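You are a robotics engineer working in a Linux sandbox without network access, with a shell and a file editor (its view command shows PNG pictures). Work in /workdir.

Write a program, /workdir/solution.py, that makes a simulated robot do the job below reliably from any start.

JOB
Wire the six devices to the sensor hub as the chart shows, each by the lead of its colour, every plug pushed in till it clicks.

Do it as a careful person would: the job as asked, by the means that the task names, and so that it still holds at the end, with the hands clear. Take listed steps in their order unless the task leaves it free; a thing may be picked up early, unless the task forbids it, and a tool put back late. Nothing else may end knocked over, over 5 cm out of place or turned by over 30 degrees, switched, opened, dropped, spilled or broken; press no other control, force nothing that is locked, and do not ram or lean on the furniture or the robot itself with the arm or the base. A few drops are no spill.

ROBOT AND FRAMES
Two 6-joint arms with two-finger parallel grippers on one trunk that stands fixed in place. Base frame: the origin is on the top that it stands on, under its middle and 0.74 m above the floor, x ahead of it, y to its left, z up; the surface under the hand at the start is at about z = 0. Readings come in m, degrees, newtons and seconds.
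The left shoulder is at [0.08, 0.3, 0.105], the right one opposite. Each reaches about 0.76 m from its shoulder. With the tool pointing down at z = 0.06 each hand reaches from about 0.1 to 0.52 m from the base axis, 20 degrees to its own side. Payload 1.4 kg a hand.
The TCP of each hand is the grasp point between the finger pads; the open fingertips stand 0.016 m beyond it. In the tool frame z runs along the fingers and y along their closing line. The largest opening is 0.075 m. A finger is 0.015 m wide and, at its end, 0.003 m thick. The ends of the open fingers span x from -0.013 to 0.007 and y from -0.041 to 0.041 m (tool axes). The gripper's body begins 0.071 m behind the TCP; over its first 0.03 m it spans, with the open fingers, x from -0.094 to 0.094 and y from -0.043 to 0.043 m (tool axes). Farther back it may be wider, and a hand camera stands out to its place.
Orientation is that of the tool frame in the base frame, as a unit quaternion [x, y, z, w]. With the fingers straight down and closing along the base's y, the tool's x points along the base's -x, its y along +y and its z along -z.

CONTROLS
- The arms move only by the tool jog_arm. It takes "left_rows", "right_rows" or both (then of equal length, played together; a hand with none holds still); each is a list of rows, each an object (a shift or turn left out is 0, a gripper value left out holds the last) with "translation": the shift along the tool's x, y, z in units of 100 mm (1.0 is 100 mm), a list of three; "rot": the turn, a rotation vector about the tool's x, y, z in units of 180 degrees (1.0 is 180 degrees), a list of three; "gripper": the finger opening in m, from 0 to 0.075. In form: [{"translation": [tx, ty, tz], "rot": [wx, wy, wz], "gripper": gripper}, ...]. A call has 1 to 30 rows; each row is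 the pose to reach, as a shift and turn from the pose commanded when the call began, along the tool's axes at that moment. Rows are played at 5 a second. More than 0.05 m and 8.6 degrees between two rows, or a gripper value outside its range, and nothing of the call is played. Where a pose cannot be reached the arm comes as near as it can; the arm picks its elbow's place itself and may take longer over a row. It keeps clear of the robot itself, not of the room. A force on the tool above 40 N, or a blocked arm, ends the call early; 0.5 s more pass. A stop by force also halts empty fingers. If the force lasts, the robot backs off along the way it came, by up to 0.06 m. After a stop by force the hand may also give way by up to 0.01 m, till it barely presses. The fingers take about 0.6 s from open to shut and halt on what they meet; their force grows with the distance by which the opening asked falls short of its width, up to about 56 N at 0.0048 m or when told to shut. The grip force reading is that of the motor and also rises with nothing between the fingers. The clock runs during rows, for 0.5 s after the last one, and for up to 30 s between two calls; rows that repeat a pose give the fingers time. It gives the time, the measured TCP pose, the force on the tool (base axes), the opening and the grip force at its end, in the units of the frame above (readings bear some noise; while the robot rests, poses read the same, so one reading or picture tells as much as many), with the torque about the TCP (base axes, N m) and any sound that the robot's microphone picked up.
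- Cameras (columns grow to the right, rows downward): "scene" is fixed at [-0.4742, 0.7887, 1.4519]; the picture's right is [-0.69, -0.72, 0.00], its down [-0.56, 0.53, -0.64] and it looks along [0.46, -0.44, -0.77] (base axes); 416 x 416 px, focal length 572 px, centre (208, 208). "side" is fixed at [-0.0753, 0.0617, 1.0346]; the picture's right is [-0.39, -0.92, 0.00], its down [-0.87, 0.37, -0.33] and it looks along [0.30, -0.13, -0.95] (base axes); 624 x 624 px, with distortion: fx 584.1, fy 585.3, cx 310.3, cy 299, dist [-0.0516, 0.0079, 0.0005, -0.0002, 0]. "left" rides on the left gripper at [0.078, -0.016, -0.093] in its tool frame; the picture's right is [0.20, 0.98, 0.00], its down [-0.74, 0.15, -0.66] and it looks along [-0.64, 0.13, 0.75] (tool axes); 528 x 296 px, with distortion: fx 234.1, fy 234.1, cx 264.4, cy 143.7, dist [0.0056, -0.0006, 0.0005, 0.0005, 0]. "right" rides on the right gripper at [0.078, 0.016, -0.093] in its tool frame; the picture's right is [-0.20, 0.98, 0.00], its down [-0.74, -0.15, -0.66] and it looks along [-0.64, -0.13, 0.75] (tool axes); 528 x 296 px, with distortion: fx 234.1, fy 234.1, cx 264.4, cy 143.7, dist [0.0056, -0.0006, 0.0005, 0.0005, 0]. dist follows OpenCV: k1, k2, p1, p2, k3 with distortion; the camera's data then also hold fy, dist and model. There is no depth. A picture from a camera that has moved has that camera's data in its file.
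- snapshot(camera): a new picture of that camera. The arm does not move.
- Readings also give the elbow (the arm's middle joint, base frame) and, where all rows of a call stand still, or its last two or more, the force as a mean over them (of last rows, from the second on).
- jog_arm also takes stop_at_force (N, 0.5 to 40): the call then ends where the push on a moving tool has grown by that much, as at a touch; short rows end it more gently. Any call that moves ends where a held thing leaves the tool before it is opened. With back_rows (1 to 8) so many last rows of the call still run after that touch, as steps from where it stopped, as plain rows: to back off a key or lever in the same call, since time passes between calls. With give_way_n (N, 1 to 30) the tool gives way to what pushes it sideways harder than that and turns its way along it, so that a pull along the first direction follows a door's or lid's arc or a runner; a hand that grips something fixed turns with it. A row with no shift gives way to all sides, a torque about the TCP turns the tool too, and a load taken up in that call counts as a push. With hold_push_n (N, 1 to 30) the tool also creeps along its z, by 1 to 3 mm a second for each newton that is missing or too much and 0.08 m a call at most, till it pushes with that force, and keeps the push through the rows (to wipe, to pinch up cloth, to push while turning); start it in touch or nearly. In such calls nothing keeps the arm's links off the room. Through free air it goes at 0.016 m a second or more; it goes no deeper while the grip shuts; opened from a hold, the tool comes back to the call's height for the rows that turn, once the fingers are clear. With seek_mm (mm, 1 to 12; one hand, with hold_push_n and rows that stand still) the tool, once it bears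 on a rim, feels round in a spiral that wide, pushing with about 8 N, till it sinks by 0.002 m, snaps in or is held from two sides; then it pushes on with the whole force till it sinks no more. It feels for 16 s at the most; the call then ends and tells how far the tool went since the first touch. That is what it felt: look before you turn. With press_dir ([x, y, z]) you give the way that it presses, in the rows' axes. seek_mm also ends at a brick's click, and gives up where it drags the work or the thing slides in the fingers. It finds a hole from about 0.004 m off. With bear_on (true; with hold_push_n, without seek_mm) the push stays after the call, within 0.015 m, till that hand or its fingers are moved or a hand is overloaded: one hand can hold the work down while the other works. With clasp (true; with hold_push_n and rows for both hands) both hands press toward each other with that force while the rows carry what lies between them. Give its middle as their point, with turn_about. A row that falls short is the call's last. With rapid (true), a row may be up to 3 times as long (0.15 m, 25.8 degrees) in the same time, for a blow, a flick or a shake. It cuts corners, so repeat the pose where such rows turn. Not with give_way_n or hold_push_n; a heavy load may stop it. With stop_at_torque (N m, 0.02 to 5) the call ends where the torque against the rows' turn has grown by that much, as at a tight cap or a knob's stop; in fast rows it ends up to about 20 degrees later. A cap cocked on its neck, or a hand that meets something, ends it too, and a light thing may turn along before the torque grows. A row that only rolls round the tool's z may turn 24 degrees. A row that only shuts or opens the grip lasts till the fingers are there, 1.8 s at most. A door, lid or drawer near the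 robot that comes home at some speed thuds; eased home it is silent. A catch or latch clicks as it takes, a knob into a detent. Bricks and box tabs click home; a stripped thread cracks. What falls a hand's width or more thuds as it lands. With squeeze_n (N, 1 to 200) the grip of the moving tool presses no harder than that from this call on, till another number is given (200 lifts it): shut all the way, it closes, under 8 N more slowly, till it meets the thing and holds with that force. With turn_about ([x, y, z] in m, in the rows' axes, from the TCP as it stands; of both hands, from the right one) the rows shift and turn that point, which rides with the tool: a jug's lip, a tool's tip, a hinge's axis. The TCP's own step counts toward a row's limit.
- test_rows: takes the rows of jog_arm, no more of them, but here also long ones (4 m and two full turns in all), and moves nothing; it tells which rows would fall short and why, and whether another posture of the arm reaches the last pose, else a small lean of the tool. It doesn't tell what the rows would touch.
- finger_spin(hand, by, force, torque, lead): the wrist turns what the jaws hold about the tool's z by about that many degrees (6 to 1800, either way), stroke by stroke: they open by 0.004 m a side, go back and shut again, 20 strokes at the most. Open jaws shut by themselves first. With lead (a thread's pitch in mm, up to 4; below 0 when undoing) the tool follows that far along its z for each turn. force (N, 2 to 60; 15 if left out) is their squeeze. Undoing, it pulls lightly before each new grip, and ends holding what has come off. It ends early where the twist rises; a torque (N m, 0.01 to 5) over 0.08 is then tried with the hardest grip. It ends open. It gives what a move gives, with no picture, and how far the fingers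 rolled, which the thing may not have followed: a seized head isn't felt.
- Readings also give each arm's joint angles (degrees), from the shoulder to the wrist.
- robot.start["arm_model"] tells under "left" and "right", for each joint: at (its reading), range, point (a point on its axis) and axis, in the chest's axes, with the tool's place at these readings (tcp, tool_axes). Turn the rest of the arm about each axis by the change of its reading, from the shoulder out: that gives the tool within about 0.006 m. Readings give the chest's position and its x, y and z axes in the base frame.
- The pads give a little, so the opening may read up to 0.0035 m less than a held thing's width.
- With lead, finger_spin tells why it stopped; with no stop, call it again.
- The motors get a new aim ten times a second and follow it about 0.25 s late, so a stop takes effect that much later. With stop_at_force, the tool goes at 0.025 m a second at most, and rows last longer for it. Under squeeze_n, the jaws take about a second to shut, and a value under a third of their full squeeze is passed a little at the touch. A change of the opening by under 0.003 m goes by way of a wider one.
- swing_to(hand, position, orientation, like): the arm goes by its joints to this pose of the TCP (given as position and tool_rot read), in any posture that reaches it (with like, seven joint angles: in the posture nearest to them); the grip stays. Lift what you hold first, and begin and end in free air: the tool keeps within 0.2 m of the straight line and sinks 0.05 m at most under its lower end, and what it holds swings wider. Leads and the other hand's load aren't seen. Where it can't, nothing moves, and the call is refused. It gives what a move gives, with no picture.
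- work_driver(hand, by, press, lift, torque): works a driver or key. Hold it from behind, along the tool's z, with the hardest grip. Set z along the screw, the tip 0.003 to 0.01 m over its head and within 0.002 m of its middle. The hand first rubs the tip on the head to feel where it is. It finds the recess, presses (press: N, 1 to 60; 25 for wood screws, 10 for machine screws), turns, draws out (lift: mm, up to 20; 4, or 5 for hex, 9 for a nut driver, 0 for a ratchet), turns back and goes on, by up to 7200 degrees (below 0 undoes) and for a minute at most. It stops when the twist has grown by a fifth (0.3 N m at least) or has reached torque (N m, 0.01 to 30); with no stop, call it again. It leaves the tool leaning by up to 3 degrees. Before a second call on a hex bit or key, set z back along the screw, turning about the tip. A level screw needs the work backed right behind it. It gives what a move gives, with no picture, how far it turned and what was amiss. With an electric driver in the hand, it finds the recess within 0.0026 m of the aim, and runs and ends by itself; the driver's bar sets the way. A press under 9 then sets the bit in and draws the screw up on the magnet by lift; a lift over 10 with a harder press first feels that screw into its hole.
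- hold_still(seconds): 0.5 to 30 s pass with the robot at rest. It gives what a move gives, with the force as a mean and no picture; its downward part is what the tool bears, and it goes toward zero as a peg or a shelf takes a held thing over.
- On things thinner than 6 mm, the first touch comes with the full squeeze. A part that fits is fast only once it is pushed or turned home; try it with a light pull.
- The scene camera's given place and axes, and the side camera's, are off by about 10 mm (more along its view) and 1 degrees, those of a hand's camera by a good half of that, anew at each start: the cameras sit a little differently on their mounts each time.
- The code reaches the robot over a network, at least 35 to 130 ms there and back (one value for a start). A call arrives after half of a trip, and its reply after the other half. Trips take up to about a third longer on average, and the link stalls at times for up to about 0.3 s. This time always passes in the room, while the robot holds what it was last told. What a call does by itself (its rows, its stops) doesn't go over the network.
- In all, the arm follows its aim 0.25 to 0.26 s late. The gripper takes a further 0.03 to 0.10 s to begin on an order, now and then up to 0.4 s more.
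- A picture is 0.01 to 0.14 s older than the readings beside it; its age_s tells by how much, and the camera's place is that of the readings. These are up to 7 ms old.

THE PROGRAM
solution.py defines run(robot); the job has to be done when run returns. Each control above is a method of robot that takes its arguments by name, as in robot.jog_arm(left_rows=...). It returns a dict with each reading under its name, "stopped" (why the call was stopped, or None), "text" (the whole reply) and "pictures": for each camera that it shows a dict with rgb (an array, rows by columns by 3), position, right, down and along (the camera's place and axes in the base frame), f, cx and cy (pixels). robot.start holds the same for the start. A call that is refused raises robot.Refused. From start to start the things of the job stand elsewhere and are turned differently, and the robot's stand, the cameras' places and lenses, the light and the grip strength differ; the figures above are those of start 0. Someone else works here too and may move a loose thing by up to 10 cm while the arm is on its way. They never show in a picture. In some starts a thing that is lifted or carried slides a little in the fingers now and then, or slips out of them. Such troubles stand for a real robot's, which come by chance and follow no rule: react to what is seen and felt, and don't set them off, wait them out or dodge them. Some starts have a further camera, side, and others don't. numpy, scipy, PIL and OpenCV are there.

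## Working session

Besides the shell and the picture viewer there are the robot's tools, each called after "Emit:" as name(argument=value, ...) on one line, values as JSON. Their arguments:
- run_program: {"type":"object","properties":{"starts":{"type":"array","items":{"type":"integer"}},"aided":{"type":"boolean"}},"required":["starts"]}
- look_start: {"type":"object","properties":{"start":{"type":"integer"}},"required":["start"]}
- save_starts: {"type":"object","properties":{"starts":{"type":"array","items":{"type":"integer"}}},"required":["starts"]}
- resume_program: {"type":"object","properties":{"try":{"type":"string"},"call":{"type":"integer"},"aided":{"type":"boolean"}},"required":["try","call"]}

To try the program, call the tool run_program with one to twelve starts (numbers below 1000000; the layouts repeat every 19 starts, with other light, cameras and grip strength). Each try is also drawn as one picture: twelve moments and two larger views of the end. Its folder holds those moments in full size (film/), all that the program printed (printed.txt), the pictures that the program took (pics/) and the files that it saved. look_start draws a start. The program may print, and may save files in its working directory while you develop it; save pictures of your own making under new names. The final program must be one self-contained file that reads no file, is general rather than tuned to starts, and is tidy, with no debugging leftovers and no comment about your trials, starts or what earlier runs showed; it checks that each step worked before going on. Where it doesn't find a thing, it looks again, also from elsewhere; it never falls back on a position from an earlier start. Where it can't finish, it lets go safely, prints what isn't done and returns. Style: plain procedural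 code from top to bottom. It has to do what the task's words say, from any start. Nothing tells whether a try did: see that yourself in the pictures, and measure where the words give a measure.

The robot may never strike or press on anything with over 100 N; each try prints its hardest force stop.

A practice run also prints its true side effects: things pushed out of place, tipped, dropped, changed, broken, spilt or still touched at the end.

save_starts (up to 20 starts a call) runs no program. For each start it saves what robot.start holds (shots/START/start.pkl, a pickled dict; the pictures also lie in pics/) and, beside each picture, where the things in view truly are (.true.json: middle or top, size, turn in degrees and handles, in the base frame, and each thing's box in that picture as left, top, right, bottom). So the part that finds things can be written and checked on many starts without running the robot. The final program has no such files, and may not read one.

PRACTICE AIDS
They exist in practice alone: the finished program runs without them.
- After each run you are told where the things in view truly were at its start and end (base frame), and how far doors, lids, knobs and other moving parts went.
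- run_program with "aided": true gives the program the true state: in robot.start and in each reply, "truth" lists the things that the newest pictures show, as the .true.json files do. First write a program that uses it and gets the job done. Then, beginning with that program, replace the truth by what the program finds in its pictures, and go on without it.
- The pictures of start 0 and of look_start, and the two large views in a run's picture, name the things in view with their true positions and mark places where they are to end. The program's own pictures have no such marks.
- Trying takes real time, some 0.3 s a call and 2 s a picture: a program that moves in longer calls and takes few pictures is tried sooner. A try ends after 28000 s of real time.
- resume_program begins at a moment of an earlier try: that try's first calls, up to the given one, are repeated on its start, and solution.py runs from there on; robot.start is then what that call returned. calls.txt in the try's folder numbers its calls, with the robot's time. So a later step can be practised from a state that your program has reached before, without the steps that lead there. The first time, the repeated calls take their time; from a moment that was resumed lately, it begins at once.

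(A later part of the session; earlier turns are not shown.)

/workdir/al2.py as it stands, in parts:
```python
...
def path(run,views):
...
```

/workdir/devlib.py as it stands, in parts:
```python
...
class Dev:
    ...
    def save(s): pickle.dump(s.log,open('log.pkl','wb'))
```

View /workdir/runs/044_start200/film.png

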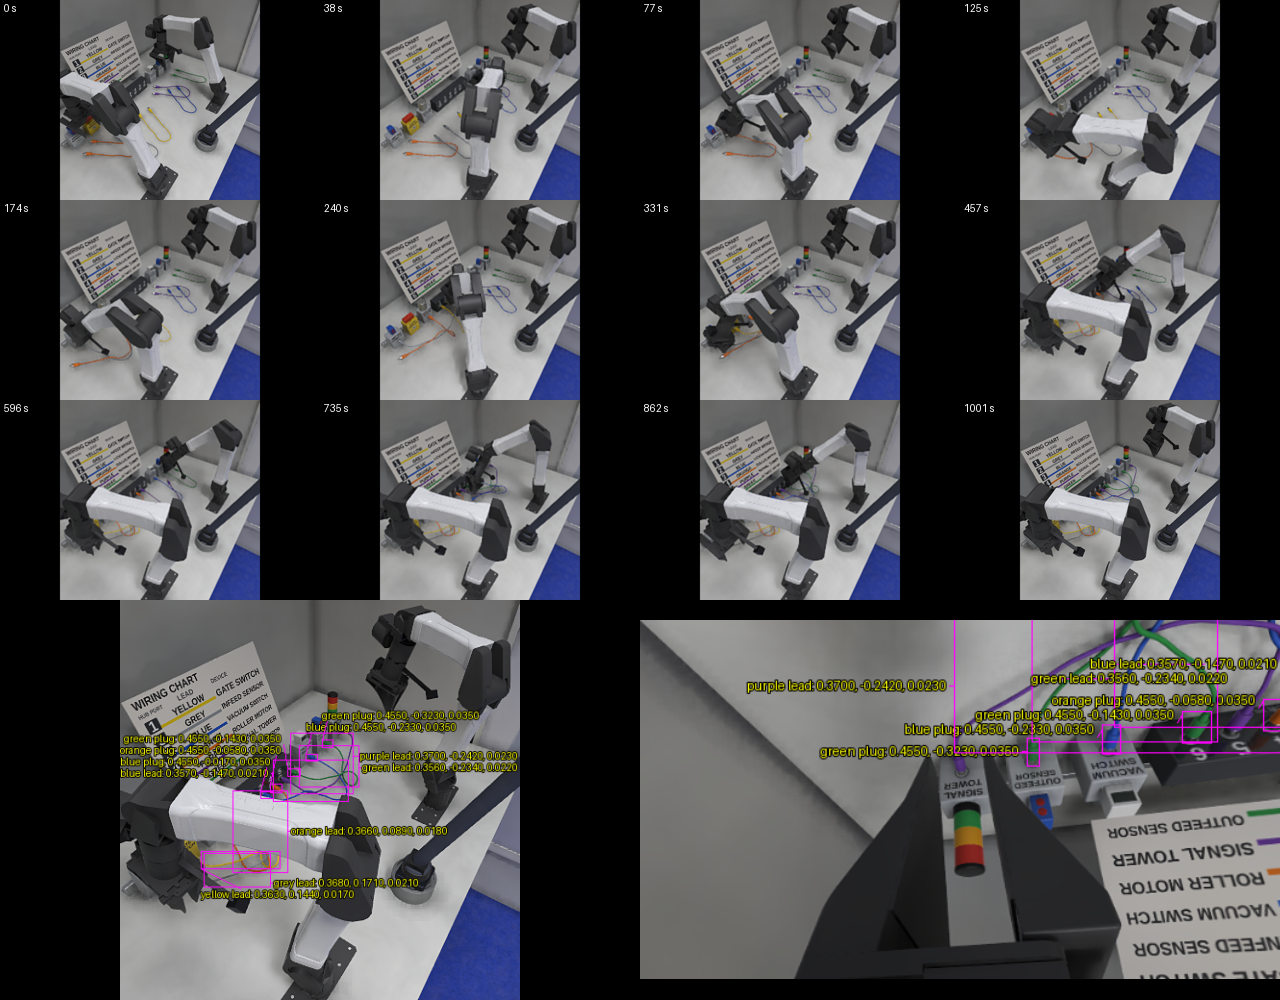

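```bash
cd /workdir; sed -n 1600,1715p solution.py; cat > mont44.py <<'E'
import sys,glob,os
from PIL import Image, ImageDraw
run=sys.argv[1]
dirs=sorted(glob.glob(f'runs/{run}_start*'))
for part in range(0,len(dirs),4):
    sheet=Image.new('RGB',(528*3,296*4))
    for r,d in enumerate(dirs[part:part+4]):
        ps=sorted(glob.glob(d+'/pics/*_right.png'),key=lambda p:int(os.path.basename(p).split('_')[0]))[-3:]
        for c,p in enumerate(ps):
            im=Image.open(p).convert('RGB').rotate(180)
            ImageDraw.Draw(im).text((4,4),d[-3:]+' '+os.path.basename(p),fill=(255,255,0))
            sheet.paste(im,(528*c,296*r))
    sheet.save(f'/tmp/m{run}_{part//4}.png')
E
python3 mont44.py 044; ls /tmp/m044*
```

```text
             for i, (colour, moves) in enumerate(leads) for k in range(len(moves))
             for j, (other, others) in enumerate(leads) if j != i for done in range(len(others) + 1)}
    best = {}
    for state in itertools.product(*(range(len(moves), -1, -1) for _, moves in leads)):
        options = []
        for i, (colour, moves) in enumerate(leads):
            if state[i] < len(moves):
                cost, order = best[(*state[:i], state[i] + 1, *state[i + 1:])]
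                cost += sum(costs[i, state[i], j, done] for j, done in enumerate(state) if j != i)
                options.append((cost, [(colour, *moves[state[i]])] + order))
        best[state] = min(options, key=lambda option: option[0], default=(0, []))
    return best[state][1]


# ---------------------------------------------------------------- the job

def strike_off(job, view):
    """Take the sockets that a view shows empty off the list of filled ones. Gives how many those were."""
    emptied = set(empty_sockets(job, view)) & set(job['filled'])
    for socket in emptied:
        job['loose'][job['filled'].pop(socket)].append(socket_frame(job, socket) @ pose([-0.06, 0, 0]))
    return len(emptied)


def inspect(job):
    """Look along the rail for sockets that are empty again, then press the plugs home if there is cause.

    There is if a pop is still unexplained, and at the end, as a tugged plug may creep out a little without a sound.
    """
    unexplained, job['pops'] = job['pops'], 0
    for arm in job['arms'].values():
        take_turn(job, arm)
        arm['opening'] = WIDE
        for aside in (0.06, 0.2, 0.33):
            place = [job['rail'][0] - 0.11, job['rail'][1] + arm['side'] * aside, 0.11]
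            if travel(job, arm, pose(place, attitude(tilt=25)), pace=0.04):
                unexplained -= strike_off(job, look(job, arm))
    for socket in sorted(job['filled'], reverse=True):
        if socket in job['filled'] and (unexplained > 0 or not any(job['loose'].values())):
            arm = handiest(job, [socket])
            if any(seize(job, arm, socket, tilt) for tilt in PRESS_TILTS):
                unexplained -= work_plug(job, arm, socket, (13, 15), 'snap')
                let_go(job, arm)
            else:
                unexplained -= strike_off(job, look(job, arm))


def next_move(job, setbacks):
    """What to do now, as (colour, plug, socket, aside). A plug that lies below the next socket is laid aside first."""
    order = best_order(job)
    colour, plug, socket = min(order, key=lambda step: setbacks[step[0]] // (RETHINK + 4))
    for other, plugs in job['loose'].items():
        for blocker in plugs:
            if blocker is not plug and below(job, socket, blocker) > 0.3 and job['cleared'].count((other, socket)) < 2:
                job['cleared'].append((other, socket))
                steps = [step for step in order if step[0] == other and step[2] != socket]
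                return other, blocker, min(steps, key=lambda step: abs((step[1] - blocker)[1, 3]))[2], True
    return colour, plug, socket, False


def wire_up(job):
    """Plug in lead after lead till a last look along the rail finds nothing amiss."""
    setbacks = dict.fromkeys(COLOURS, 0)
    for _ in range(PATIENCE):
        if job['pops'] or not any(job['loose'].values()):
            inspect(job)
            if not job['pops'] and not any(job['loose'].values()):
                return
            continue
        colour, plug, socket, aside = next_move(job, setbacks)
        before, tugs = setbacks[colour], job['tugs'][colour]
        setback = max(connect(job, colour, plug, socket, aside), RETHINK / 2 * (job['tugs'][colour] > tugs))
        setbacks[colour] = 0 if socket in job['filled'] else before + setback
        if setbacks[colour] // RETHINK > before // RETHINK and not job['pops']:
            if len(job['loose'][colour]) == 1:
                change_ends(job, colour)
            else:
                twin = max(job['loose'][colour], key=lambda other: np.linalg.norm((other - plug)[:3, 3]))
                connect(job, colour, twin, socket, stuck=True)
    for colour, plugs in job['loose'].items():
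        if plugs:
            print(f'Not done: the {colour} lead is not plugged in at both ends.')


def make_job(robot):
    """All that the program knows. Till the rail and the plugs have been seen, it looks for them straight ahead."""
    return {
        'robot': robot, 'arms': {name: make_arm(robot.start, name) for name in ('left', 'right')}, 'working': None,
        # The rail's place, the sockets sighted and the views that it is fitted to, and the last view from above.
        'rail': np.r_[0.45, 0, SOCKET_HEIGHT, np.zeros(2 + len(SOCKET_PLACES))],
        'sightings': [], 'views': [], 'overview': None,
        # Each colour's two sockets by the chart, and each filled socket's colour.
        'wiring': None, 'filled': {},
        # For each colour, where its loose plugs were last seen and where its lead turned round at first.
        'loose': {colour: [pose([0.33, 0, 0]), pose([0.33, 0, 0])] for colour in COLOURS}, 'bends': {},
        # What has been tried on each lead, where it was laid, how often it tugged, and the sockets it made way for.
        'tried': {colour: [] for colour in COLOURS}, 'laid': {colour: [] for colour in COLOURS},
        'tugs': dict.fromkeys(COLOURS, 0), 'cleared': [],
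        # The sounds of the present push, and how many plugs have been heard coming out since the last inspection.
        'heard': '', 'pops': 0}


def run(robot):
    job = make_job(robot)
    for arm in job['arms'].values():
        move(job, arm, [pose([0.28, arm['side'] * 0.34, 0.18], attitude(tilt=8))], pace=0.04, rest=0)
    if not all(survey(job, arm) or survey(job, arm) for arm in reversed(job['arms'].values())):
        print('Not done: the sockets were not found, so nothing is wired.')
        return
    job['wiring'] = read_chart(job)
    if job['wiring'] is None:
        print('Not done: the chart could not be read, so nothing is wired.')
    else:
        wire_up(job)
    for arm in job['arms'].values():
        park(job, arm)
/tmp/m044_0.png
/tmp/m044_1.png
/tmp/m044_2.png
```

View /tmp/m044_0.png

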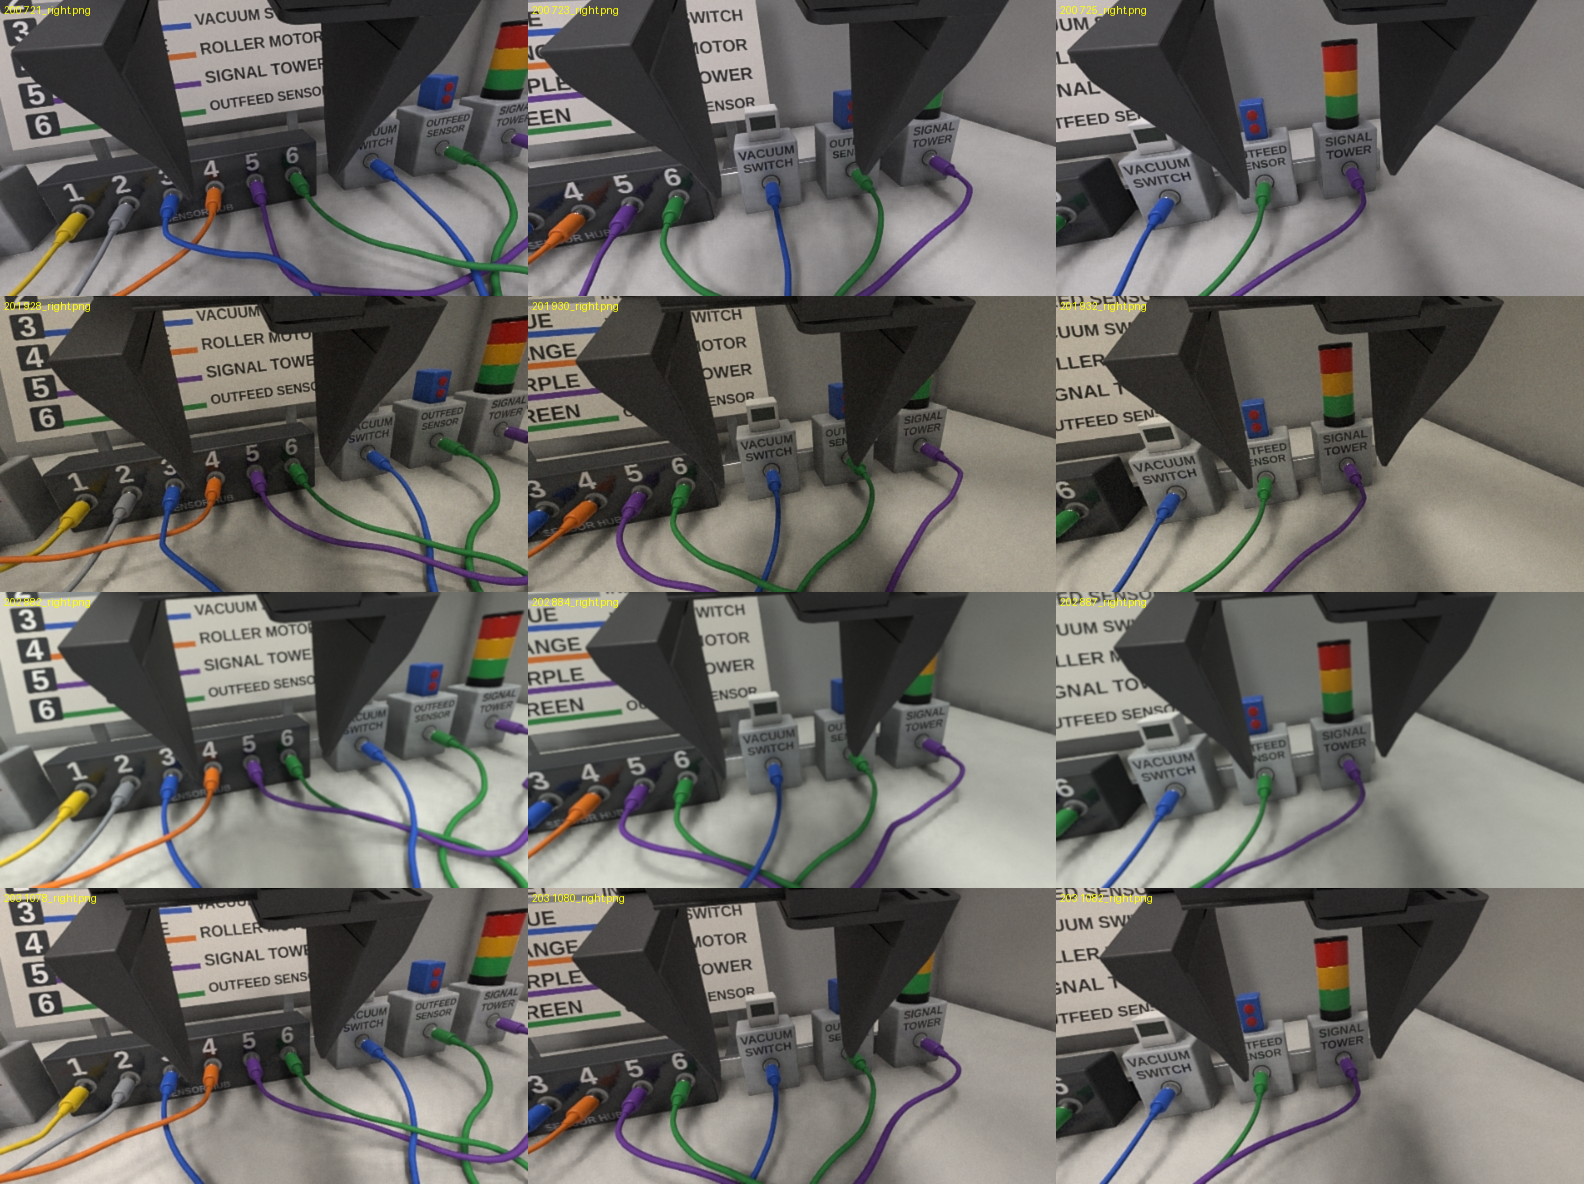

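View /tmp/m044_1.png

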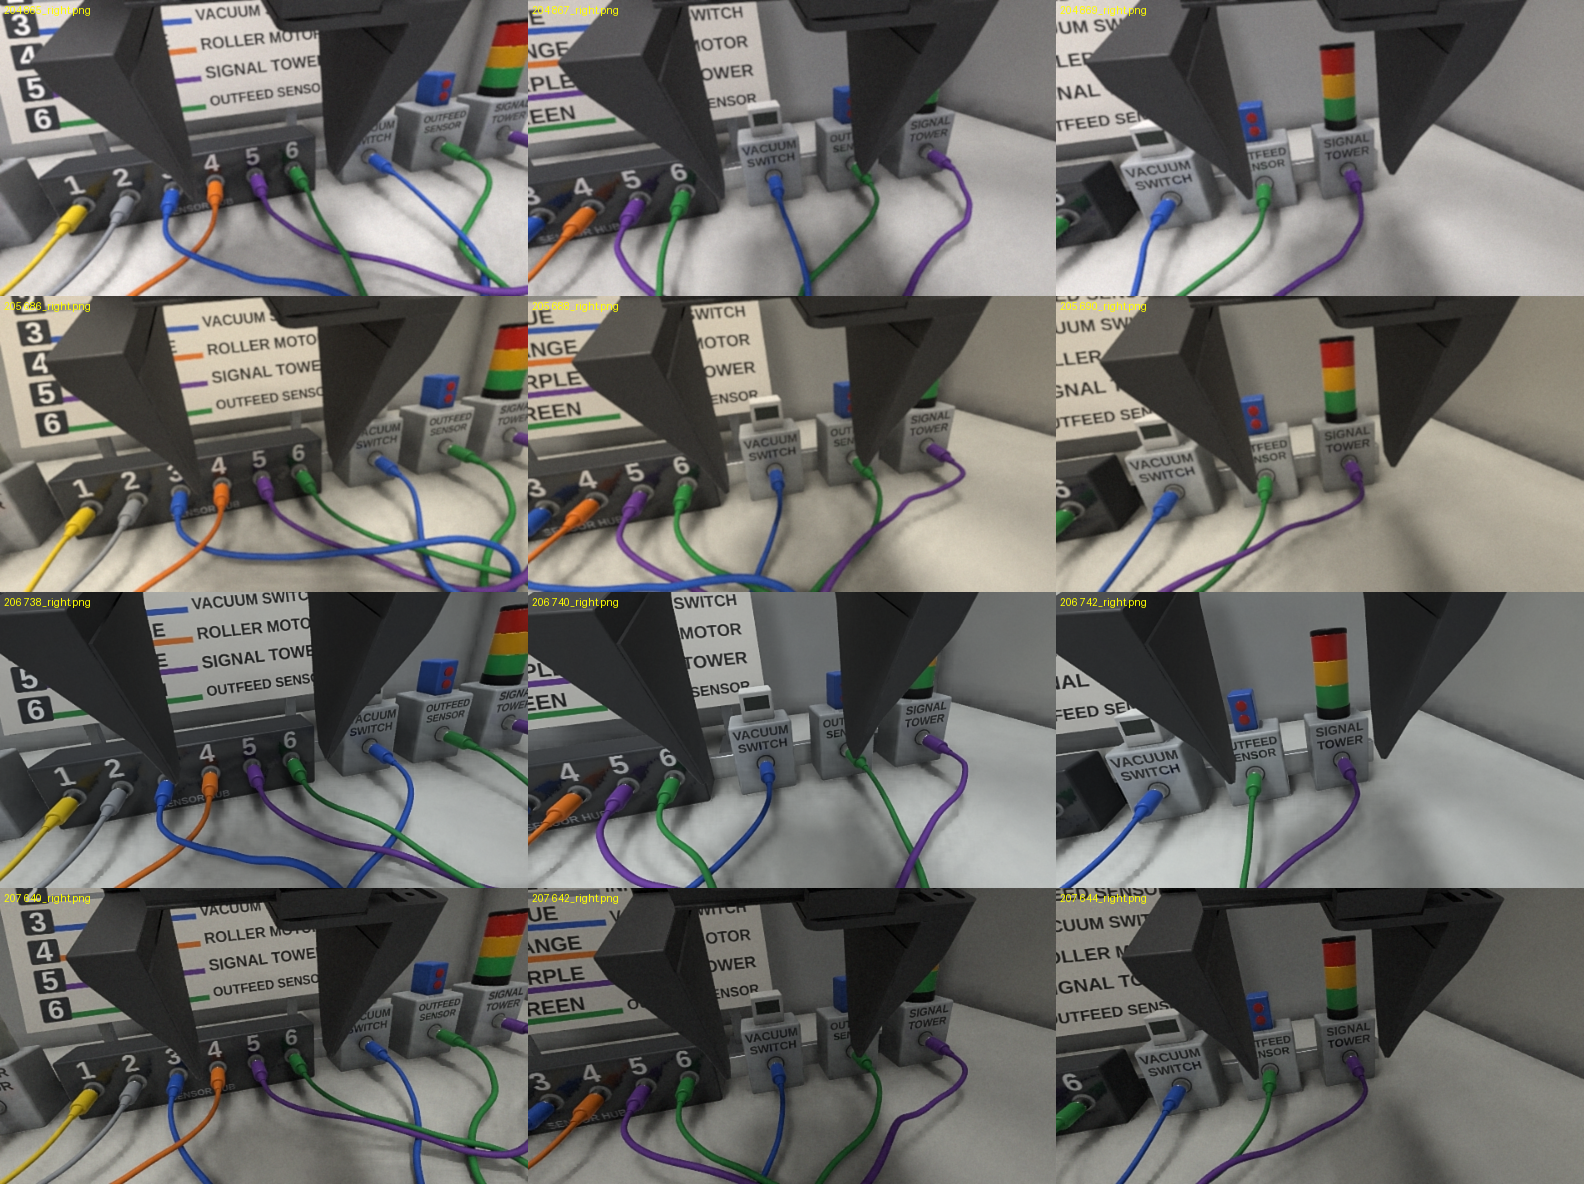

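View /tmp/m044_2.png

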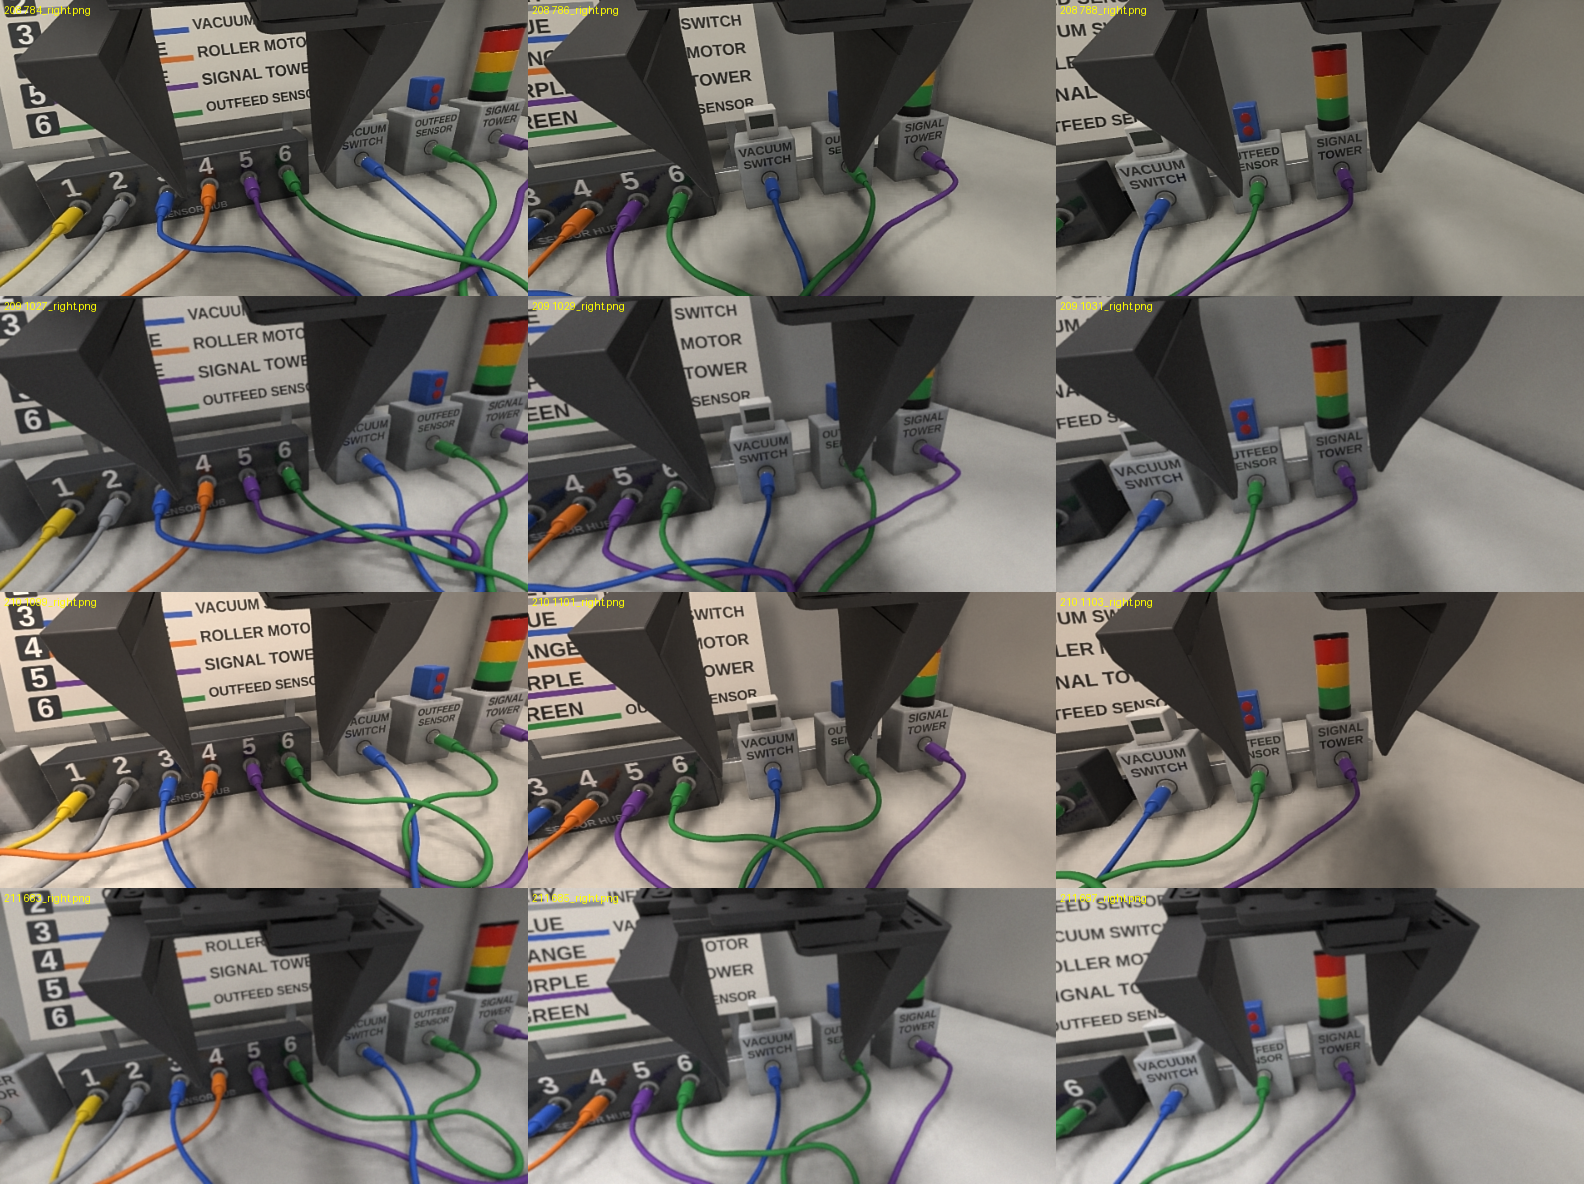

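Emit:
run_program(starts=[212,213,214,215,216,217,218,219,220,221,222,223], aided=false)

```text
start 212: the program ran to its end; ended at 1451 s after 1180 calls; force stops 1, the hardest at 40 N; side effects: none; picture: runs/045_start212/film.png
truly, at the start (base frame, m): grey lead middle [0.203, 0.162, 0.003]; grey plug middle [0.319, 0.213, 0.007], turned -81.0 degrees; grey plug middle [0.329, 0.15, 0.007], turned -81.0 degrees; yellow lead middle [0.242, 0.024, 0.003]; yellow plug middle [0.353, 0.085, 0.007], turned -76.0 degrees; yellow plug middle [0.369, 0.023, 0.007], turned -76.0 degrees; orange lead middle [0.258, 0.301, 0.003]; orange plug middle [0.347, 0.392, 0.007], turned -59.0 degrees; orange plug middle [0.379, 0.337, 0.007], turned -59.0 degrees; blue lead middle [0.244, -0.222, 0.003]; blue plug middle [0.357, -0.166, 0.007], turned -78.0 degrees; blue plug middle [0.37, -0.228, 0.007], turned -78.0 degrees; green lead middle [0.232, -0.323, 0.003]; green plug middle [0.35, -0.277, 0.007], turned -84.0 degrees; green plug middle [0.358, -0.341, 0.007], turned -84.0 degrees; purple lead middle [0.169, -0.091, 0.003]
truly, at the end (base frame, m): grey lead middle [0.323, 0.23, 0.038]; grey plug middle [0.405, 0.075, 0.035], turned 90.0 degrees; grey plug middle [0.405, 0.387, 0.035], turned -89.0 degrees; yellow lead middle [0.309, 0.2, 0.022]; yellow plug middle [0.405, 0.117, 0.035], turned -90.0 degrees; yellow plug middle [0.405, 0.297, 0.035], turned -90.0 degrees; orange lead middle [0.303, 0.116, 0.031]; orange plug middle [0.405, 0.207, 0.034], turned -89.0 degrees; blue lead middle [0.294, -0.076, 0.017]; blue plug middle [0.405, 0.033, 0.035], turned -89.0 degrees; blue plug middle [0.405, -0.183, 0.035], turned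 -90.0 degrees; green lead middle [0.302, -0.186, 0.019]; green plug middle [0.405, -0.273, 0.035], turned -90.0 degrees; green plug middle [0.405, -0.093, 0.035], turned -90.0 degrees; purple lead middle [0.317, -0.205, 0.021]; purple plug middle [0.405, -0.051, 0.035], turned -90.0 degrees

start 213: the program ran to its end; ended at 1029 s after 865 calls; force stops 0; side effects: none; picture: runs/045_start213/film.png
truly, at the start (base frame, m): grey lead middle [0.282, 0.135, 0.003]; grey plug middle [0.385, 0.208, 0.007], turned -70.0 degrees; grey plug middle [0.407, 0.148, 0.007], turned -70.0 degrees; yellow lead middle [0.24, -0.044, 0.003]; yellow plug middle [0.341, 0.031, 0.007], turned -66.0 degrees; yellow plug middle [0.366, -0.025, 0.007], turned -68.0 degrees; orange lead middle [0.274, 0.36, 0.003]; orange plug middle [0.394, 0.32, 0.007], turned -123.0 degrees; orange plug middle [0.36, 0.266, 0.007], turned -123.0 degrees; blue lead middle [0.259, -0.155, 0.005]; blue plug middle [0.385, -0.179, 0.007], turned -115.0 degrees; blue plug middle [0.355, -0.236, 0.007], turned -113.0 degrees; green lead middle [0.202, -0.344, 0.003]; green plug middle [0.323, -0.305, 0.007], turned -87.0 degrees; green plug middle [0.326, -0.369, 0.007], turned -87.0 degrees; purple lead middle [0.251, -0.079, 0.005]
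truly, at the end (base frame, m): grey lead middle [0.368, 0.18, 0.019]; grey plug middle [0.455, 0.337, 0.035], turned -90.0 degrees; grey plug middle [0.455, 0.025, 0.035], turned -91.0 degrees; yellow lead middle [0.349, 0.146, 0.028]; yellow plug middle [0.455, 0.067, 0.035], turned -90.0 degrees; yellow plug middle [0.455, 0.247, 0.035], turned -90.0 degrees; orange lead middle [0.352, 0.057, 0.027]; orange plug middle [0.455, -0.059, 0.034], turned -90.0 degrees; orange plug middle [0.455, 0.157, 0.035], turned -90.0 degrees; blue lead middle [0.346, -0.123, 0.016]; blue plug middle [0.455, -0.017, 0.035], turned -89.0 degrees; blue plug middle [0.455, -0.233, 0.034], turned -90.0 degrees; green lead middle [0.373, -0.237, 0.022]; green plug middle [0.455, -0.323, 0.035], turned -89.0 degrees; green plug middle [0.455, -0.143, 0.035], turned -90.0 degrees; purple lead middle [0.365, -0.258, 0.019]

start 214: the program ran to its end; ended at 1353 s after 1067 calls; force stops 0; side effects: none; picture: runs/045_start214/film.png
truly, at the start (base frame, m): grey lead middle [0.215, 0.187, 0.003]; grey plug middle [0.339, 0.214, 0.007], turned -92.0 degrees; grey plug middle [0.336, 0.15, 0.007], turned -92.0 degrees; yellow lead middle [0.291, 0.04, 0.003]; yellow plug middle [0.417, 0.054, 0.007], turned -98.0 degrees; yellow plug middle [0.407, -0.01, 0.007], turned -98.0 degrees; orange lead middle [0.292, 0.327, 0.003]; orange plug middle [0.409, 0.376, 0.007], turned -82.0 degrees; orange plug middle [0.418, 0.313, 0.007], turned -82.0 degrees; blue lead middle [0.258, -0.283, 0.003]; blue plug middle [0.375, -0.236, 0.007], turned -83.0 degrees; blue plug middle [0.383, -0.3, 0.007], turned -83.0 degrees; green lead middle [0.218, -0.405,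 0.003]; green plug middle [0.316, -0.325, 0.007], turned -65.0 degrees; green plug middle [0.343, -0.383, 0.007], turned -65.0 degrees; purple lead middle [0.228, -0.066, 0.003]
truly, at the end (base frame, m): grey lead middle [0.37, 0.183, 0.035]; grey plug middle [0.455, 0.025, 0.034], turned -90.0 degrees; grey plug middle [0.455, 0.337, 0.035], turned 90.0 degrees; yellow lead middle [0.355, 0.17, 0.028]; yellow plug middle [0.455, 0.067, 0.034], turned -90.0 degrees; yellow plug middle [0.455, 0.247, 0.035], turned -90.0 degrees; orange lead middle [0.345, 0.053, 0.026]; orange plug middle [0.455, -0.059, 0.035], turned 88.0 degrees; orange plug middle [0.455, 0.157, 0.035], turned -89.0 degrees; blue lead middle [0.374, -0.133, 0.02]; blue plug middle [0.455, -0.233, 0.035], turned -90.0 degrees; blue plug middle [0.455, -0.017, 0.035], turned -89.0 degrees; green lead middle [0.363, -0.23, 0.017]; green plug middle [0.455, -0.323, 0.035], turned -90.0 degrees; green plug middle [0.455, -0.143, 0.035], turned -90.0 degrees; purple lead middle [0.364, -0.251, 0.023]

start 215: the program ran to its end; ended at 981 s after 840 calls; force stops 0; side effects: none; picture: runs/045_start215/film.png
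truly, at the start (base frame, m): grey lead middle [0.305, 0.175, 0.005]; grey plug middle [0.398, 0.235, 0.008], turned 133.0 degrees; grey plug middle [0.43, 0.189, 0.007], turned 93.0 degrees; yellow lead middle [0.282, 0.06, 0.003]; yellow plug middle [0.41, 0.08, 0.007], turned -90.0 degrees; yellow plug middle [0.399, 0.018, 0.007], turned -99.0 degrees; orange lead middle [0.267, 0.389, 0.003]; orange plug middle [0.391, 0.413, 0.007], turned -93.0 degrees; orange plug middle [0.387, 0.349, 0.007], turned -93.0 degrees; blue lead middle [0.256, -0.155, 0.003]; blue plug middle [0.381, -0.176, 0.007], turned -114.0 degrees; blue plug middle [0.354, -0.235, 0.007], turned -114.0 degrees; green lead middle [0.291, -0.313, 0.003]; green plug middle [0.414, -0.284, 0.007], turned -91.0 degrees; green plug middle [0.412, -0.348, 0.007], turned -91.0 degrees; purple lead middle [0.25, -0.025, 0.003]
truly, at the end (base frame, m): grey lead middle [0.38, 0.227, 0.025]; grey plug middle [0.455, 0.387, 0.035], turned 91.0 degrees; grey plug middle [0.455, 0.075, 0.035], turned 89.0 degrees; yellow lead middle [0.374, 0.208, 0.026]; yellow plug middle [0.455, 0.117, 0.035], turned -90.0 degrees; yellow plug middle [0.455, 0.297, 0.035], turned -90.0 degrees; orange lead middle [0.363, 0.131, 0.025]; orange plug middle [0.455, -0.009, 0.035], turned -90.0 degrees; orange plug middle [0.455, 0.207, 0.034], turned -89.0 degrees; blue lead middle [0.36, -0.083, 0.028]; blue plug middle [0.455, -0.183, 0.035], turned -90.0 degrees; blue plug middle [0.455, 0.033, 0.035], turned -89.0 degrees; green lead middle [0.356, -0.182, 0.023]; green plug middle [0.455, -0.273, 0.035], turned -91.0 degrees; green plug middle [0.455, -0.093, 0.036], turned -90.0 degrees; purple lead middle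 [0.365, -0.205, 0.02]

start 216: the program ran to its end; ended at 985 s after 842 calls; force stops 1, the hardest at 51 N; side effects: none; picture: runs/045_start216/film.png
truly, at the start (base frame, m): grey lead middle [0.195, 0.132, 0.005]; grey plug middle [0.286, 0.227, 0.007], turned -57.0 degrees; grey plug middle [0.315, 0.16, 0.011], turned -60.0 degrees; yellow lead middle [0.286, 0.125, 0.003]; yellow plug middle [0.411, 0.139, 0.007], turned -97.0 degrees; yellow plug middle [0.403, 0.076, 0.007], turned -98.0 degrees; orange lead middle [0.27, 0.362, 0.003]; orange plug middle [0.396, 0.374, 0.007], turned -99.0 degrees; orange plug middle [0.387, 0.311, 0.007], turned -99.0 degrees; blue lead middle [0.226, -0.191, 0.003]; blue plug middle [0.347, -0.156, 0.007], turned -89.0 degrees; blue plug middle [0.349, -0.22, 0.007], turned -89.0 degrees; green lead middle [0.276, -0.32, 0.003]; green plug middle [0.402, -0.308, 0.007], turned -99.0 degrees; green plug middle [0.392, -0.371, 0.007], turned -99.0 degrees; purple lead middle [0.266, -0.053, 0.003]
truly, at the end (base frame, m): grey lead middle [0.365, 0.227, 0.018]; grey plug middle [0.454, 0.386, 0.034], turned -88.0 degrees; grey plug middle [0.455, 0.075, 0.035], turned -90.0 degrees; yellow lead middle [0.371, 0.204, 0.022]; yellow plug middle [0.455, 0.117, 0.035], turned -89.0 degrees; yellow plug middle [0.455, 0.297, 0.035], turned -89.0 degrees; orange lead middle [0.352, 0.107, 0.025]; orange plug middle [0.455, -0.009, 0.035], turned -90.0 degrees; orange plug middle [0.455, 0.207, 0.035], turned -90.0 degrees; blue lead middle [0.357, -0.078, 0.028]; blue plug middle [0.455, -0.183, 0.035], turned -90.0 degrees; blue plug middle [0.455, 0.033, 0.035], turned -89.0 degrees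; green lead middle [0.372, -0.218, 0.033]; green plug middle [0.455, -0.273, 0.035], turned -90.0 degrees; green plug middle [0.455, -0.093, 0.035], turned -89.0 degrees; purple lead middle [0.377, -0.209, 0.029]

start 217: the program ran to its end; ended at 5970 s after 4587 calls; force stops 1, the hardest at 40 N; side effects: none; picture: runs/045_start217/film.png
truly, at the start (base frame, m): grey lead middle [0.19, 0.064, 0.004]; grey plug middle [0.282, 0.151, 0.007], turned -60.0 degrees; grey plug middle [0.313, 0.095, 0.007], turned -63.0 degrees; yellow lead middle [0.29, 0.042, 0.003]; yellow plug middle [0.412, 0.073, 0.007], turned -91.0 degrees; yellow plug middle [0.412, 0.009, 0.007], turned -91.0 degrees; orange lead middle [0.234, 0.338, 0.003]; orange plug middle [0.359, 0.316, 0.007], turned -114.0 degrees; orange plug middle [0.332, 0.258, 0.007], turned -114.0 degrees; blue lead middle [0.265, -0.192, 0.004]; blue plug middle [0.391, -0.184, 0.008], turned -98.0 degrees; blue plug middle [0.379, -0.245, 0.007], turned -101.0 degrees; green lead middle [0.203, -0.311, 0.003]; green plug middle [0.33, -0.313, 0.007], turned -106.0 degrees; green plug middle [0.312, -0.375, 0.007], turned -106.0 degrees; purple lead middle [0.299, -0.145, 0.004]
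truly, at the end (base frame, m): grey lead middle [0.403, 0.189, 0.019]; grey plug middle [0.455, 0.337, 0.034], turned -94.0 degrees; grey plug middle [0.455, 0.025, 0.035], turned -91.0 degrees; yellow lead middle [0.362, 0.155, 0.018]; yellow plug middle [0.455, 0.067, 0.035], turned -91.0 degrees; yellow plug middle [0.455, 0.247, 0.035], turned -89.0 degrees; orange lead middle [0.358, 0.067, 0.023]; orange plug middle [0.455, -0.059, 0.034], turned -90.0 degrees; orange plug middle [0.455, 0.157, 0.035], turned -91.0 degrees; blue lead middle [0.375, -0.156, 0.029]; blue plug middle [0.454, -0.233, 0.034], turned 94.0 degrees; blue plug middle [0.455, -0.017, 0.035], turned 90.0 degrees; green lead middle [0.415, -0.26, 0.028]; green plug middle [0.455, -0.143, 0.035], turned -91.0 degrees; green plug middle [0.455, -0.323, 0.035], turned 90.0 degrees; purple lead middle [0.387, -0.241, 0.016]

start 218: the program ran to its end; ended at 907 s after 751 calls; force stops 0; side effects: none; picture: runs/045_start218/film.png
truly, at the start (base frame, m): grey lead middle [0.242, 0.145, 0.003]; grey plug middle [0.367, 0.169, 0.007], turned -94.0 degrees; grey plug middle [0.362, 0.105, 0.007], turned -94.0 degrees; yellow lead middle [0.226, 0.001, 0.003]; yellow plug middle [0.352, 0.014, 0.007], turned -97.0 degrees; yellow plug middle [0.342, -0.048, 0.007], turned -102.0 degrees; orange lead middle [0.278, 0.226, 0.003]; orange plug middle [0.398, 0.269, 0.007], turned -85.0 degrees; orange plug middle [0.403, 0.205, 0.007], turned -85.0 degrees; blue lead middle [0.218, -0.265, 0.003]; blue plug middle [0.34, -0.23, 0.007], turned -88.0 degrees; blue plug middle [0.341, -0.294, 0.007], turned -88.0 degrees; green lead middle [0.283, -0.334, 0.003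]; green plug middle [0.414, -0.329, 0.007], turned -113.0 degrees; green plug middle [0.389, -0.388, 0.007], turned -113.0 degrees; purple lead middle [0.2, -0.105, 0.003]
truly, at the end (base frame, m): grey lead middle [0.367, 0.132, 0.019]; grey plug middle [0.455, 0.287, 0.035], turned -90.0 degrees; grey plug middle [0.455, -0.025, 0.035], turned -90.0 degrees; yellow lead middle [0.364, 0.093, 0.019]; yellow plug middle [0.455, 0.017, 0.035], turned -90.0 degrees; yellow plug middle [0.455, 0.197, 0.035], turned -90.0 degrees; orange lead middle [0.358, 0.009, 0.023]; orange plug middle [0.455, -0.109, 0.035], turned -90.0 degrees; orange plug middle [0.455, 0.107, 0.035], turned -89.0 degrees; blue lead middle [0.344, -0.175, 0.016]; blue plug middle [0.455, -0.067, 0.034], turned -90.0 degrees; blue plug middle [0.455, -0.283, 0.035], turned -91.0 degrees; green lead middle [0.348, -0.309, 0.019]; green plug middle [0.455, -0.193, 0.036], turned -89.0 degrees; green plug middle [0.455, -0.373, 0.035], turned -90.0 degrees; purple lead middle [0.37, -0.304, 0.028]

start 219: the program ran to its end; ended at 1042 s after 856 calls; force stops 1, the hardest at 45 N; side effects: none; picture: runs/045_start219/film.png
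truly, at the start (base frame, m): grey lead middle [0.236, 0.185, 0.004]; grey plug middle [0.356, 0.215, 0.007], turned -92.0 degrees; grey plug middle [0.36, 0.145, 0.007], turned -95.0 degrees; yellow lead middle [0.234, 0.058, 0.003]; yellow plug middle [0.36, 0.043, 0.007], turned -111.0 degrees; yellow plug middle [0.336, -0.017, 0.007], turned -111.0 degrees; orange lead middle [0.312, 0.258, 0.003]; orange plug middle [0.401, 0.351, 0.007], turned -58.0 degrees; orange plug middle [0.432, 0.294, 0.007], turned -58.0 degrees; blue lead middle [0.212, -0.18, 0.003]; blue plug middle [0.335, -0.209, 0.007], turned -118.0 degrees; blue plug middle [0.305, -0.265, 0.007], turned -118.0 degrees; green lead middle [0.282, -0.417, 0.003]; green plug middle [0.397, -0.363, 0.007], turned -80.0 degrees; green plug middle [0.408, -0.427, 0.007], turned -80.0 degrees; purple lead middle [0.297, -0.228, 0.009]
truly, at the end (base frame, m): grey lead middle [0.366, 0.178, 0.019]; grey plug middle [0.455, 0.337, 0.035], turned -90.0 degrees; grey plug middle [0.455, 0.025, 0.035], turned -90.0 degrees; yellow lead middle [0.358, 0.153, 0.02]; yellow plug middle [0.455, 0.067, 0.035], turned -90.0 degrees; yellow plug middle [0.455, 0.247, 0.035], turned -89.0 degrees; orange lead middle [0.348, 0.063, 0.017]; orange plug middle [0.455, -0.059, 0.034], turned 87.0 degrees; orange plug middle [0.455, 0.157, 0.034], turned -89.0 degrees; blue lead middle [0.375, -0.129, 0.022]; blue plug middle [0.455, -0.233, 0.035], turned -90.0 degrees; blue plug middle [0.455, -0.017, 0.035], turned -90.0 degrees; green lead middle [0.359, -0.233, 0.017]; green plug middle [0.455, -0.323, 0.035], turned -90.0 degrees; green plug middle [0.455, -0.143, 0.035], turned -90.0 degrees; purple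 lead middle [0.364, -0.249, 0.023]

start 220: the program ran to its end; ended at 1057 s after 839 calls; force stops 1, the hardest at 40 N; side effects: none; picture: runs/045_start220/film.png
truly, at the start (base frame, m): grey lead middle [0.252, 0.242, 0.003]; grey plug middle [0.374, 0.277, 0.007], turned -89.0 degrees; grey plug middle [0.376, 0.213, 0.007], turned -89.0 degrees; yellow lead middle [0.209, 0.124, 0.003]; yellow plug middle [0.334, 0.146, 0.007], turned -95.0 degrees; yellow plug middle [0.329, 0.082, 0.007], turned -95.0 degrees; orange lead middle [0.239, 0.347, 0.003]; orange plug middle [0.358, 0.391, 0.007], turned -84.0 degrees; orange plug middle [0.364, 0.328, 0.007], turned -84.0 degrees; blue lead middle [0.281, -0.182, 0.003]; blue plug middle [0.383, -0.107, 0.007], turned -68.0 degrees; blue plug middle [0.406, -0.166, 0.007], turned -68.0 degrees; green lead middle [0.277, -0.343, 0.003]; green plug middle [0.377, -0.265, 0.007], turned -67.0 degrees; green plug middle [0.402, -0.324, 0.007], turned -67.0 degrees; purple lead middle [0.229, 0.027, 0.003]
truly, at the end (base frame, m): grey lead middle [0.381, 0.279, 0.025]; grey plug middle [0.455, 0.437, 0.035], turned -94.0 degrees; grey plug middle [0.455, 0.125, 0.035], turned -90.0 degrees; yellow lead middle [0.357, 0.249, 0.017]; yellow plug middle [0.455, 0.167, 0.034], turned -90.0 degrees; yellow plug middle [0.455, 0.347, 0.035], turned -90.0 degrees; orange lead middle [0.351, 0.165, 0.03]; orange plug middle [0.455, 0.041, 0.035], turned -90.0 degrees; orange plug middle [0.455, 0.257, 0.034], turned -89.0 degrees; blue lead middle [0.375, -0.036, 0.02]; blue plug middle [0.455, -0.133, 0.035], turned -90.0 degrees; blue plug middle [0.455, 0.083, 0.035],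 turned -90.0 degrees; green lead middle [0.361, -0.137, 0.019]; green plug middle [0.455, -0.223, 0.035], turned -91.0 degrees; green plug middle [0.455, -0.043, 0.035], turned -90.0 degrees; purple lead middle [0.368, -0.154, 0.024]

start 221: the program ran to its end; ended at 1123 s after 896 calls; force stops 0; side effects: none; picture: runs/045_start221/film.png
truly, at the start (base frame, m): grey lead middle [0.194, 0.114, 0.004]; grey plug middle [0.319, 0.153, 0.007], turned -86.0 degrees; grey plug middle [0.312, 0.1, 0.007], turned -79.0 degrees; yellow lead middle [0.227, 0.047, 0.004]; yellow plug middle [0.353, 0.032, 0.007], turned -111.0 degrees; yellow plug middle [0.331, -0.024, 0.007], turned -115.0 degrees; orange lead middle [0.296, 0.239, 0.003]; orange plug middle [0.375, 0.338, 0.007], turned -53.0 degrees; orange plug middle [0.414, 0.287, 0.007], turned -53.0 degrees; blue lead middle [0.158, -0.15, 0.003]; blue plug middle [0.284, -0.162, 0.007], turned -110.0 degrees; blue plug middle [0.262, -0.222, 0.007], turned -110.0 degrees; green lead middle [0.21, -0.341, 0.003]; green plug middle [0.336, -0.358, 0.007], turned -112.0 degrees; green plug middle [0.311, -0.417, 0.007], turned -112.0 degrees; purple lead middle [0.278, -0.04, 0.003]
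truly, at the end (base frame, m): grey lead middle [0.373, 0.175, 0.02]; grey plug middle [0.455, 0.337, 0.035], turned -86.0 degrees; grey plug middle [0.455, 0.025, 0.035], turned -91.0 degrees; yellow lead middle [0.375, 0.11, 0.029]; yellow plug middle [0.455, 0.067, 0.035], turned -90.0 degrees; yellow plug middle [0.455, 0.247, 0.035], turned -89.0 degrees; orange lead middle [0.36, 0.048, 0.021]; orange plug middle [0.455, -0.059, 0.035], turned -90.0 degrees; orange plug middle [0.455, 0.156, 0.035], turned -88.0 degrees; blue lead middle [0.367, -0.079, 0.03]; blue plug middle [0.455, -0.017, 0.035], turned -90.0 degrees; blue plug middle [0.454, -0.232, 0.034], turned -93.0 degrees; green lead middle [0.36, -0.231, 0.016]; green plug middle [0.455, -0.323, 0.035], turned -89.0 degrees; green plug middle [0.455, -0.143, 0.035], turned -90.0 degrees; purple lead middle [0.372, -0.257, 0.025]

start 222: the program ran to its end; ended at 1154 s after 881 calls; force stops 0; side effects: none; picture: runs/045_start222/film.png
truly, at the start (base frame, m): grey lead middle [0.253, 0.019, 0.004]; grey plug middle [0.378, 0.043, 0.007], turned -94.0 degrees; grey plug middle [0.373, -0.021, 0.007], turned -94.0 degrees; yellow lead middle [0.267, -0.022, 0.003]; yellow plug middle [0.39, 0.01, 0.007], turned -90.0 degrees; yellow plug middle [0.39, -0.054, 0.007], turned -90.0 degrees; orange lead middle [0.288, 0.117, 0.003]; orange plug middle [0.388, 0.195, 0.007], turned -67.0 degrees; orange plug middle [0.413, 0.136, 0.007], turned -67.0 degrees; blue lead middle [0.298, -0.338, 0.003]; blue plug middle [0.389, -0.249, 0.007], turned -60.0 degrees; blue plug middle [0.421, -0.305, 0.007], turned -60.0 degrees; green lead middle [0.258, -0.445, 0.003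]; green plug middle [0.376, -0.398, 0.007], turned -83.0 degrees; green plug middle [0.384, -0.462, 0.007], turned -83.0 degrees; purple lead middle [0.225, -0.143, 0.003]
truly, at the end (base frame, m): grey lead middle [0.375, 0.124, 0.018]; grey plug middle [0.455, 0.287, 0.035], turned -90.0 degrees; grey plug middle [0.455, -0.025, 0.034], turned -91.0 degrees; yellow lead middle [0.36, 0.091, 0.026]; yellow plug middle [0.455, 0.017, 0.035], turned -90.0 degrees; yellow plug middle [0.455, 0.197, 0.035], turned -93.0 degrees; orange lead middle [0.36, 0.022, 0.031]; orange plug middle [0.455, -0.109, 0.035], turned -90.0 degrees; orange plug middle [0.455, 0.107, 0.034], turned -89.0 degrees; blue lead middle [0.346, -0.181, 0.014]; blue plug middle [0.455, -0.067, 0.035], turned -90.0 degrees; blue plug middle [0.455, -0.283, 0.035], turned -90.0 degrees; green lead middle [0.359, -0.284, 0.018]; green plug middle [0.455, -0.193, 0.034], turned -90.0 degrees; purple lead middle [0.374, -0.305, 0.029]; purple plug middle [0.455, -0.463, 0.035], turned -91.0 degrees

start 223: the program ran to its end; ended at 1081 s after 911 calls; force stops 0; side effects: none; picture: runs/045_start223/film.png
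truly, at the start (base frame, m): grey lead middle [0.294, 0.209, 0.003]; grey plug middle [0.385, 0.299, 0.007], turned -57.0 degrees; grey plug middle [0.412, 0.245, 0.007], turned -59.0 degrees; yellow lead middle [0.237, 0.137, 0.005]; yellow plug middle [0.358, 0.147, 0.007], turned -100.0 degrees; yellow plug middle [0.358, 0.085, 0.007], turned -102.0 degrees; orange lead middle [0.259, 0.458, 0.003]; orange plug middle [0.376, 0.411, 0.007], turned -127.0 degrees; orange plug middle [0.338, 0.359, 0.007], turned -127.0 degrees; blue lead middle [0.293, -0.136, 0.004]; blue plug middle [0.418, -0.115, 0.007], turned -95.0 degrees; blue plug middle [0.412, -0.178, 0.007], turned -96.0 degrees; green lead middle [0.193, -0.123, 0.003]; green plug middle [0.319, -0.139, 0.007], turned -112.0 degrees; green plug middle [0.294, -0.199, 0.007], turned -112.0 degrees; purple lead middle [0.278, -0.027, 0.003]
truly, at the end (base frame, m): grey lead middle [0.376, 0.274, 0.025]; grey plug middle [0.455, 0.437, 0.035], turned -93.0 degrees; grey plug middle [0.455, 0.125, 0.035], turned -90.0 degrees; yellow lead middle [0.358, 0.251, 0.017]; yellow plug middle [0.455, 0.167, 0.034], turned -90.0 degrees; yellow plug middle [0.455, 0.347, 0.035], turned -90.0 degrees; orange lead middle [0.351, 0.165, 0.028]; orange plug middle [0.455, 0.041, 0.035], turned -90.0 degrees; orange plug middle [0.455, 0.257, 0.034], turned -90.0 degrees; blue lead middle [0.367, -0.063, 0.025]; blue plug middle [0.455, -0.133, 0.035], turned -90.0 degrees; blue plug middle [0.455, 0.083, 0.035], turned -90.0 degrees; green lead middle [0.339, -0.133, 0.018]; green plug middle [0.455, -0.043, 0.035], turned -90.0 degrees; green plug middle [0.455, -0.223, 0.035], turned -90.0 degrees;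 purple lead middle [0.373, -0.146, 0.024]
```

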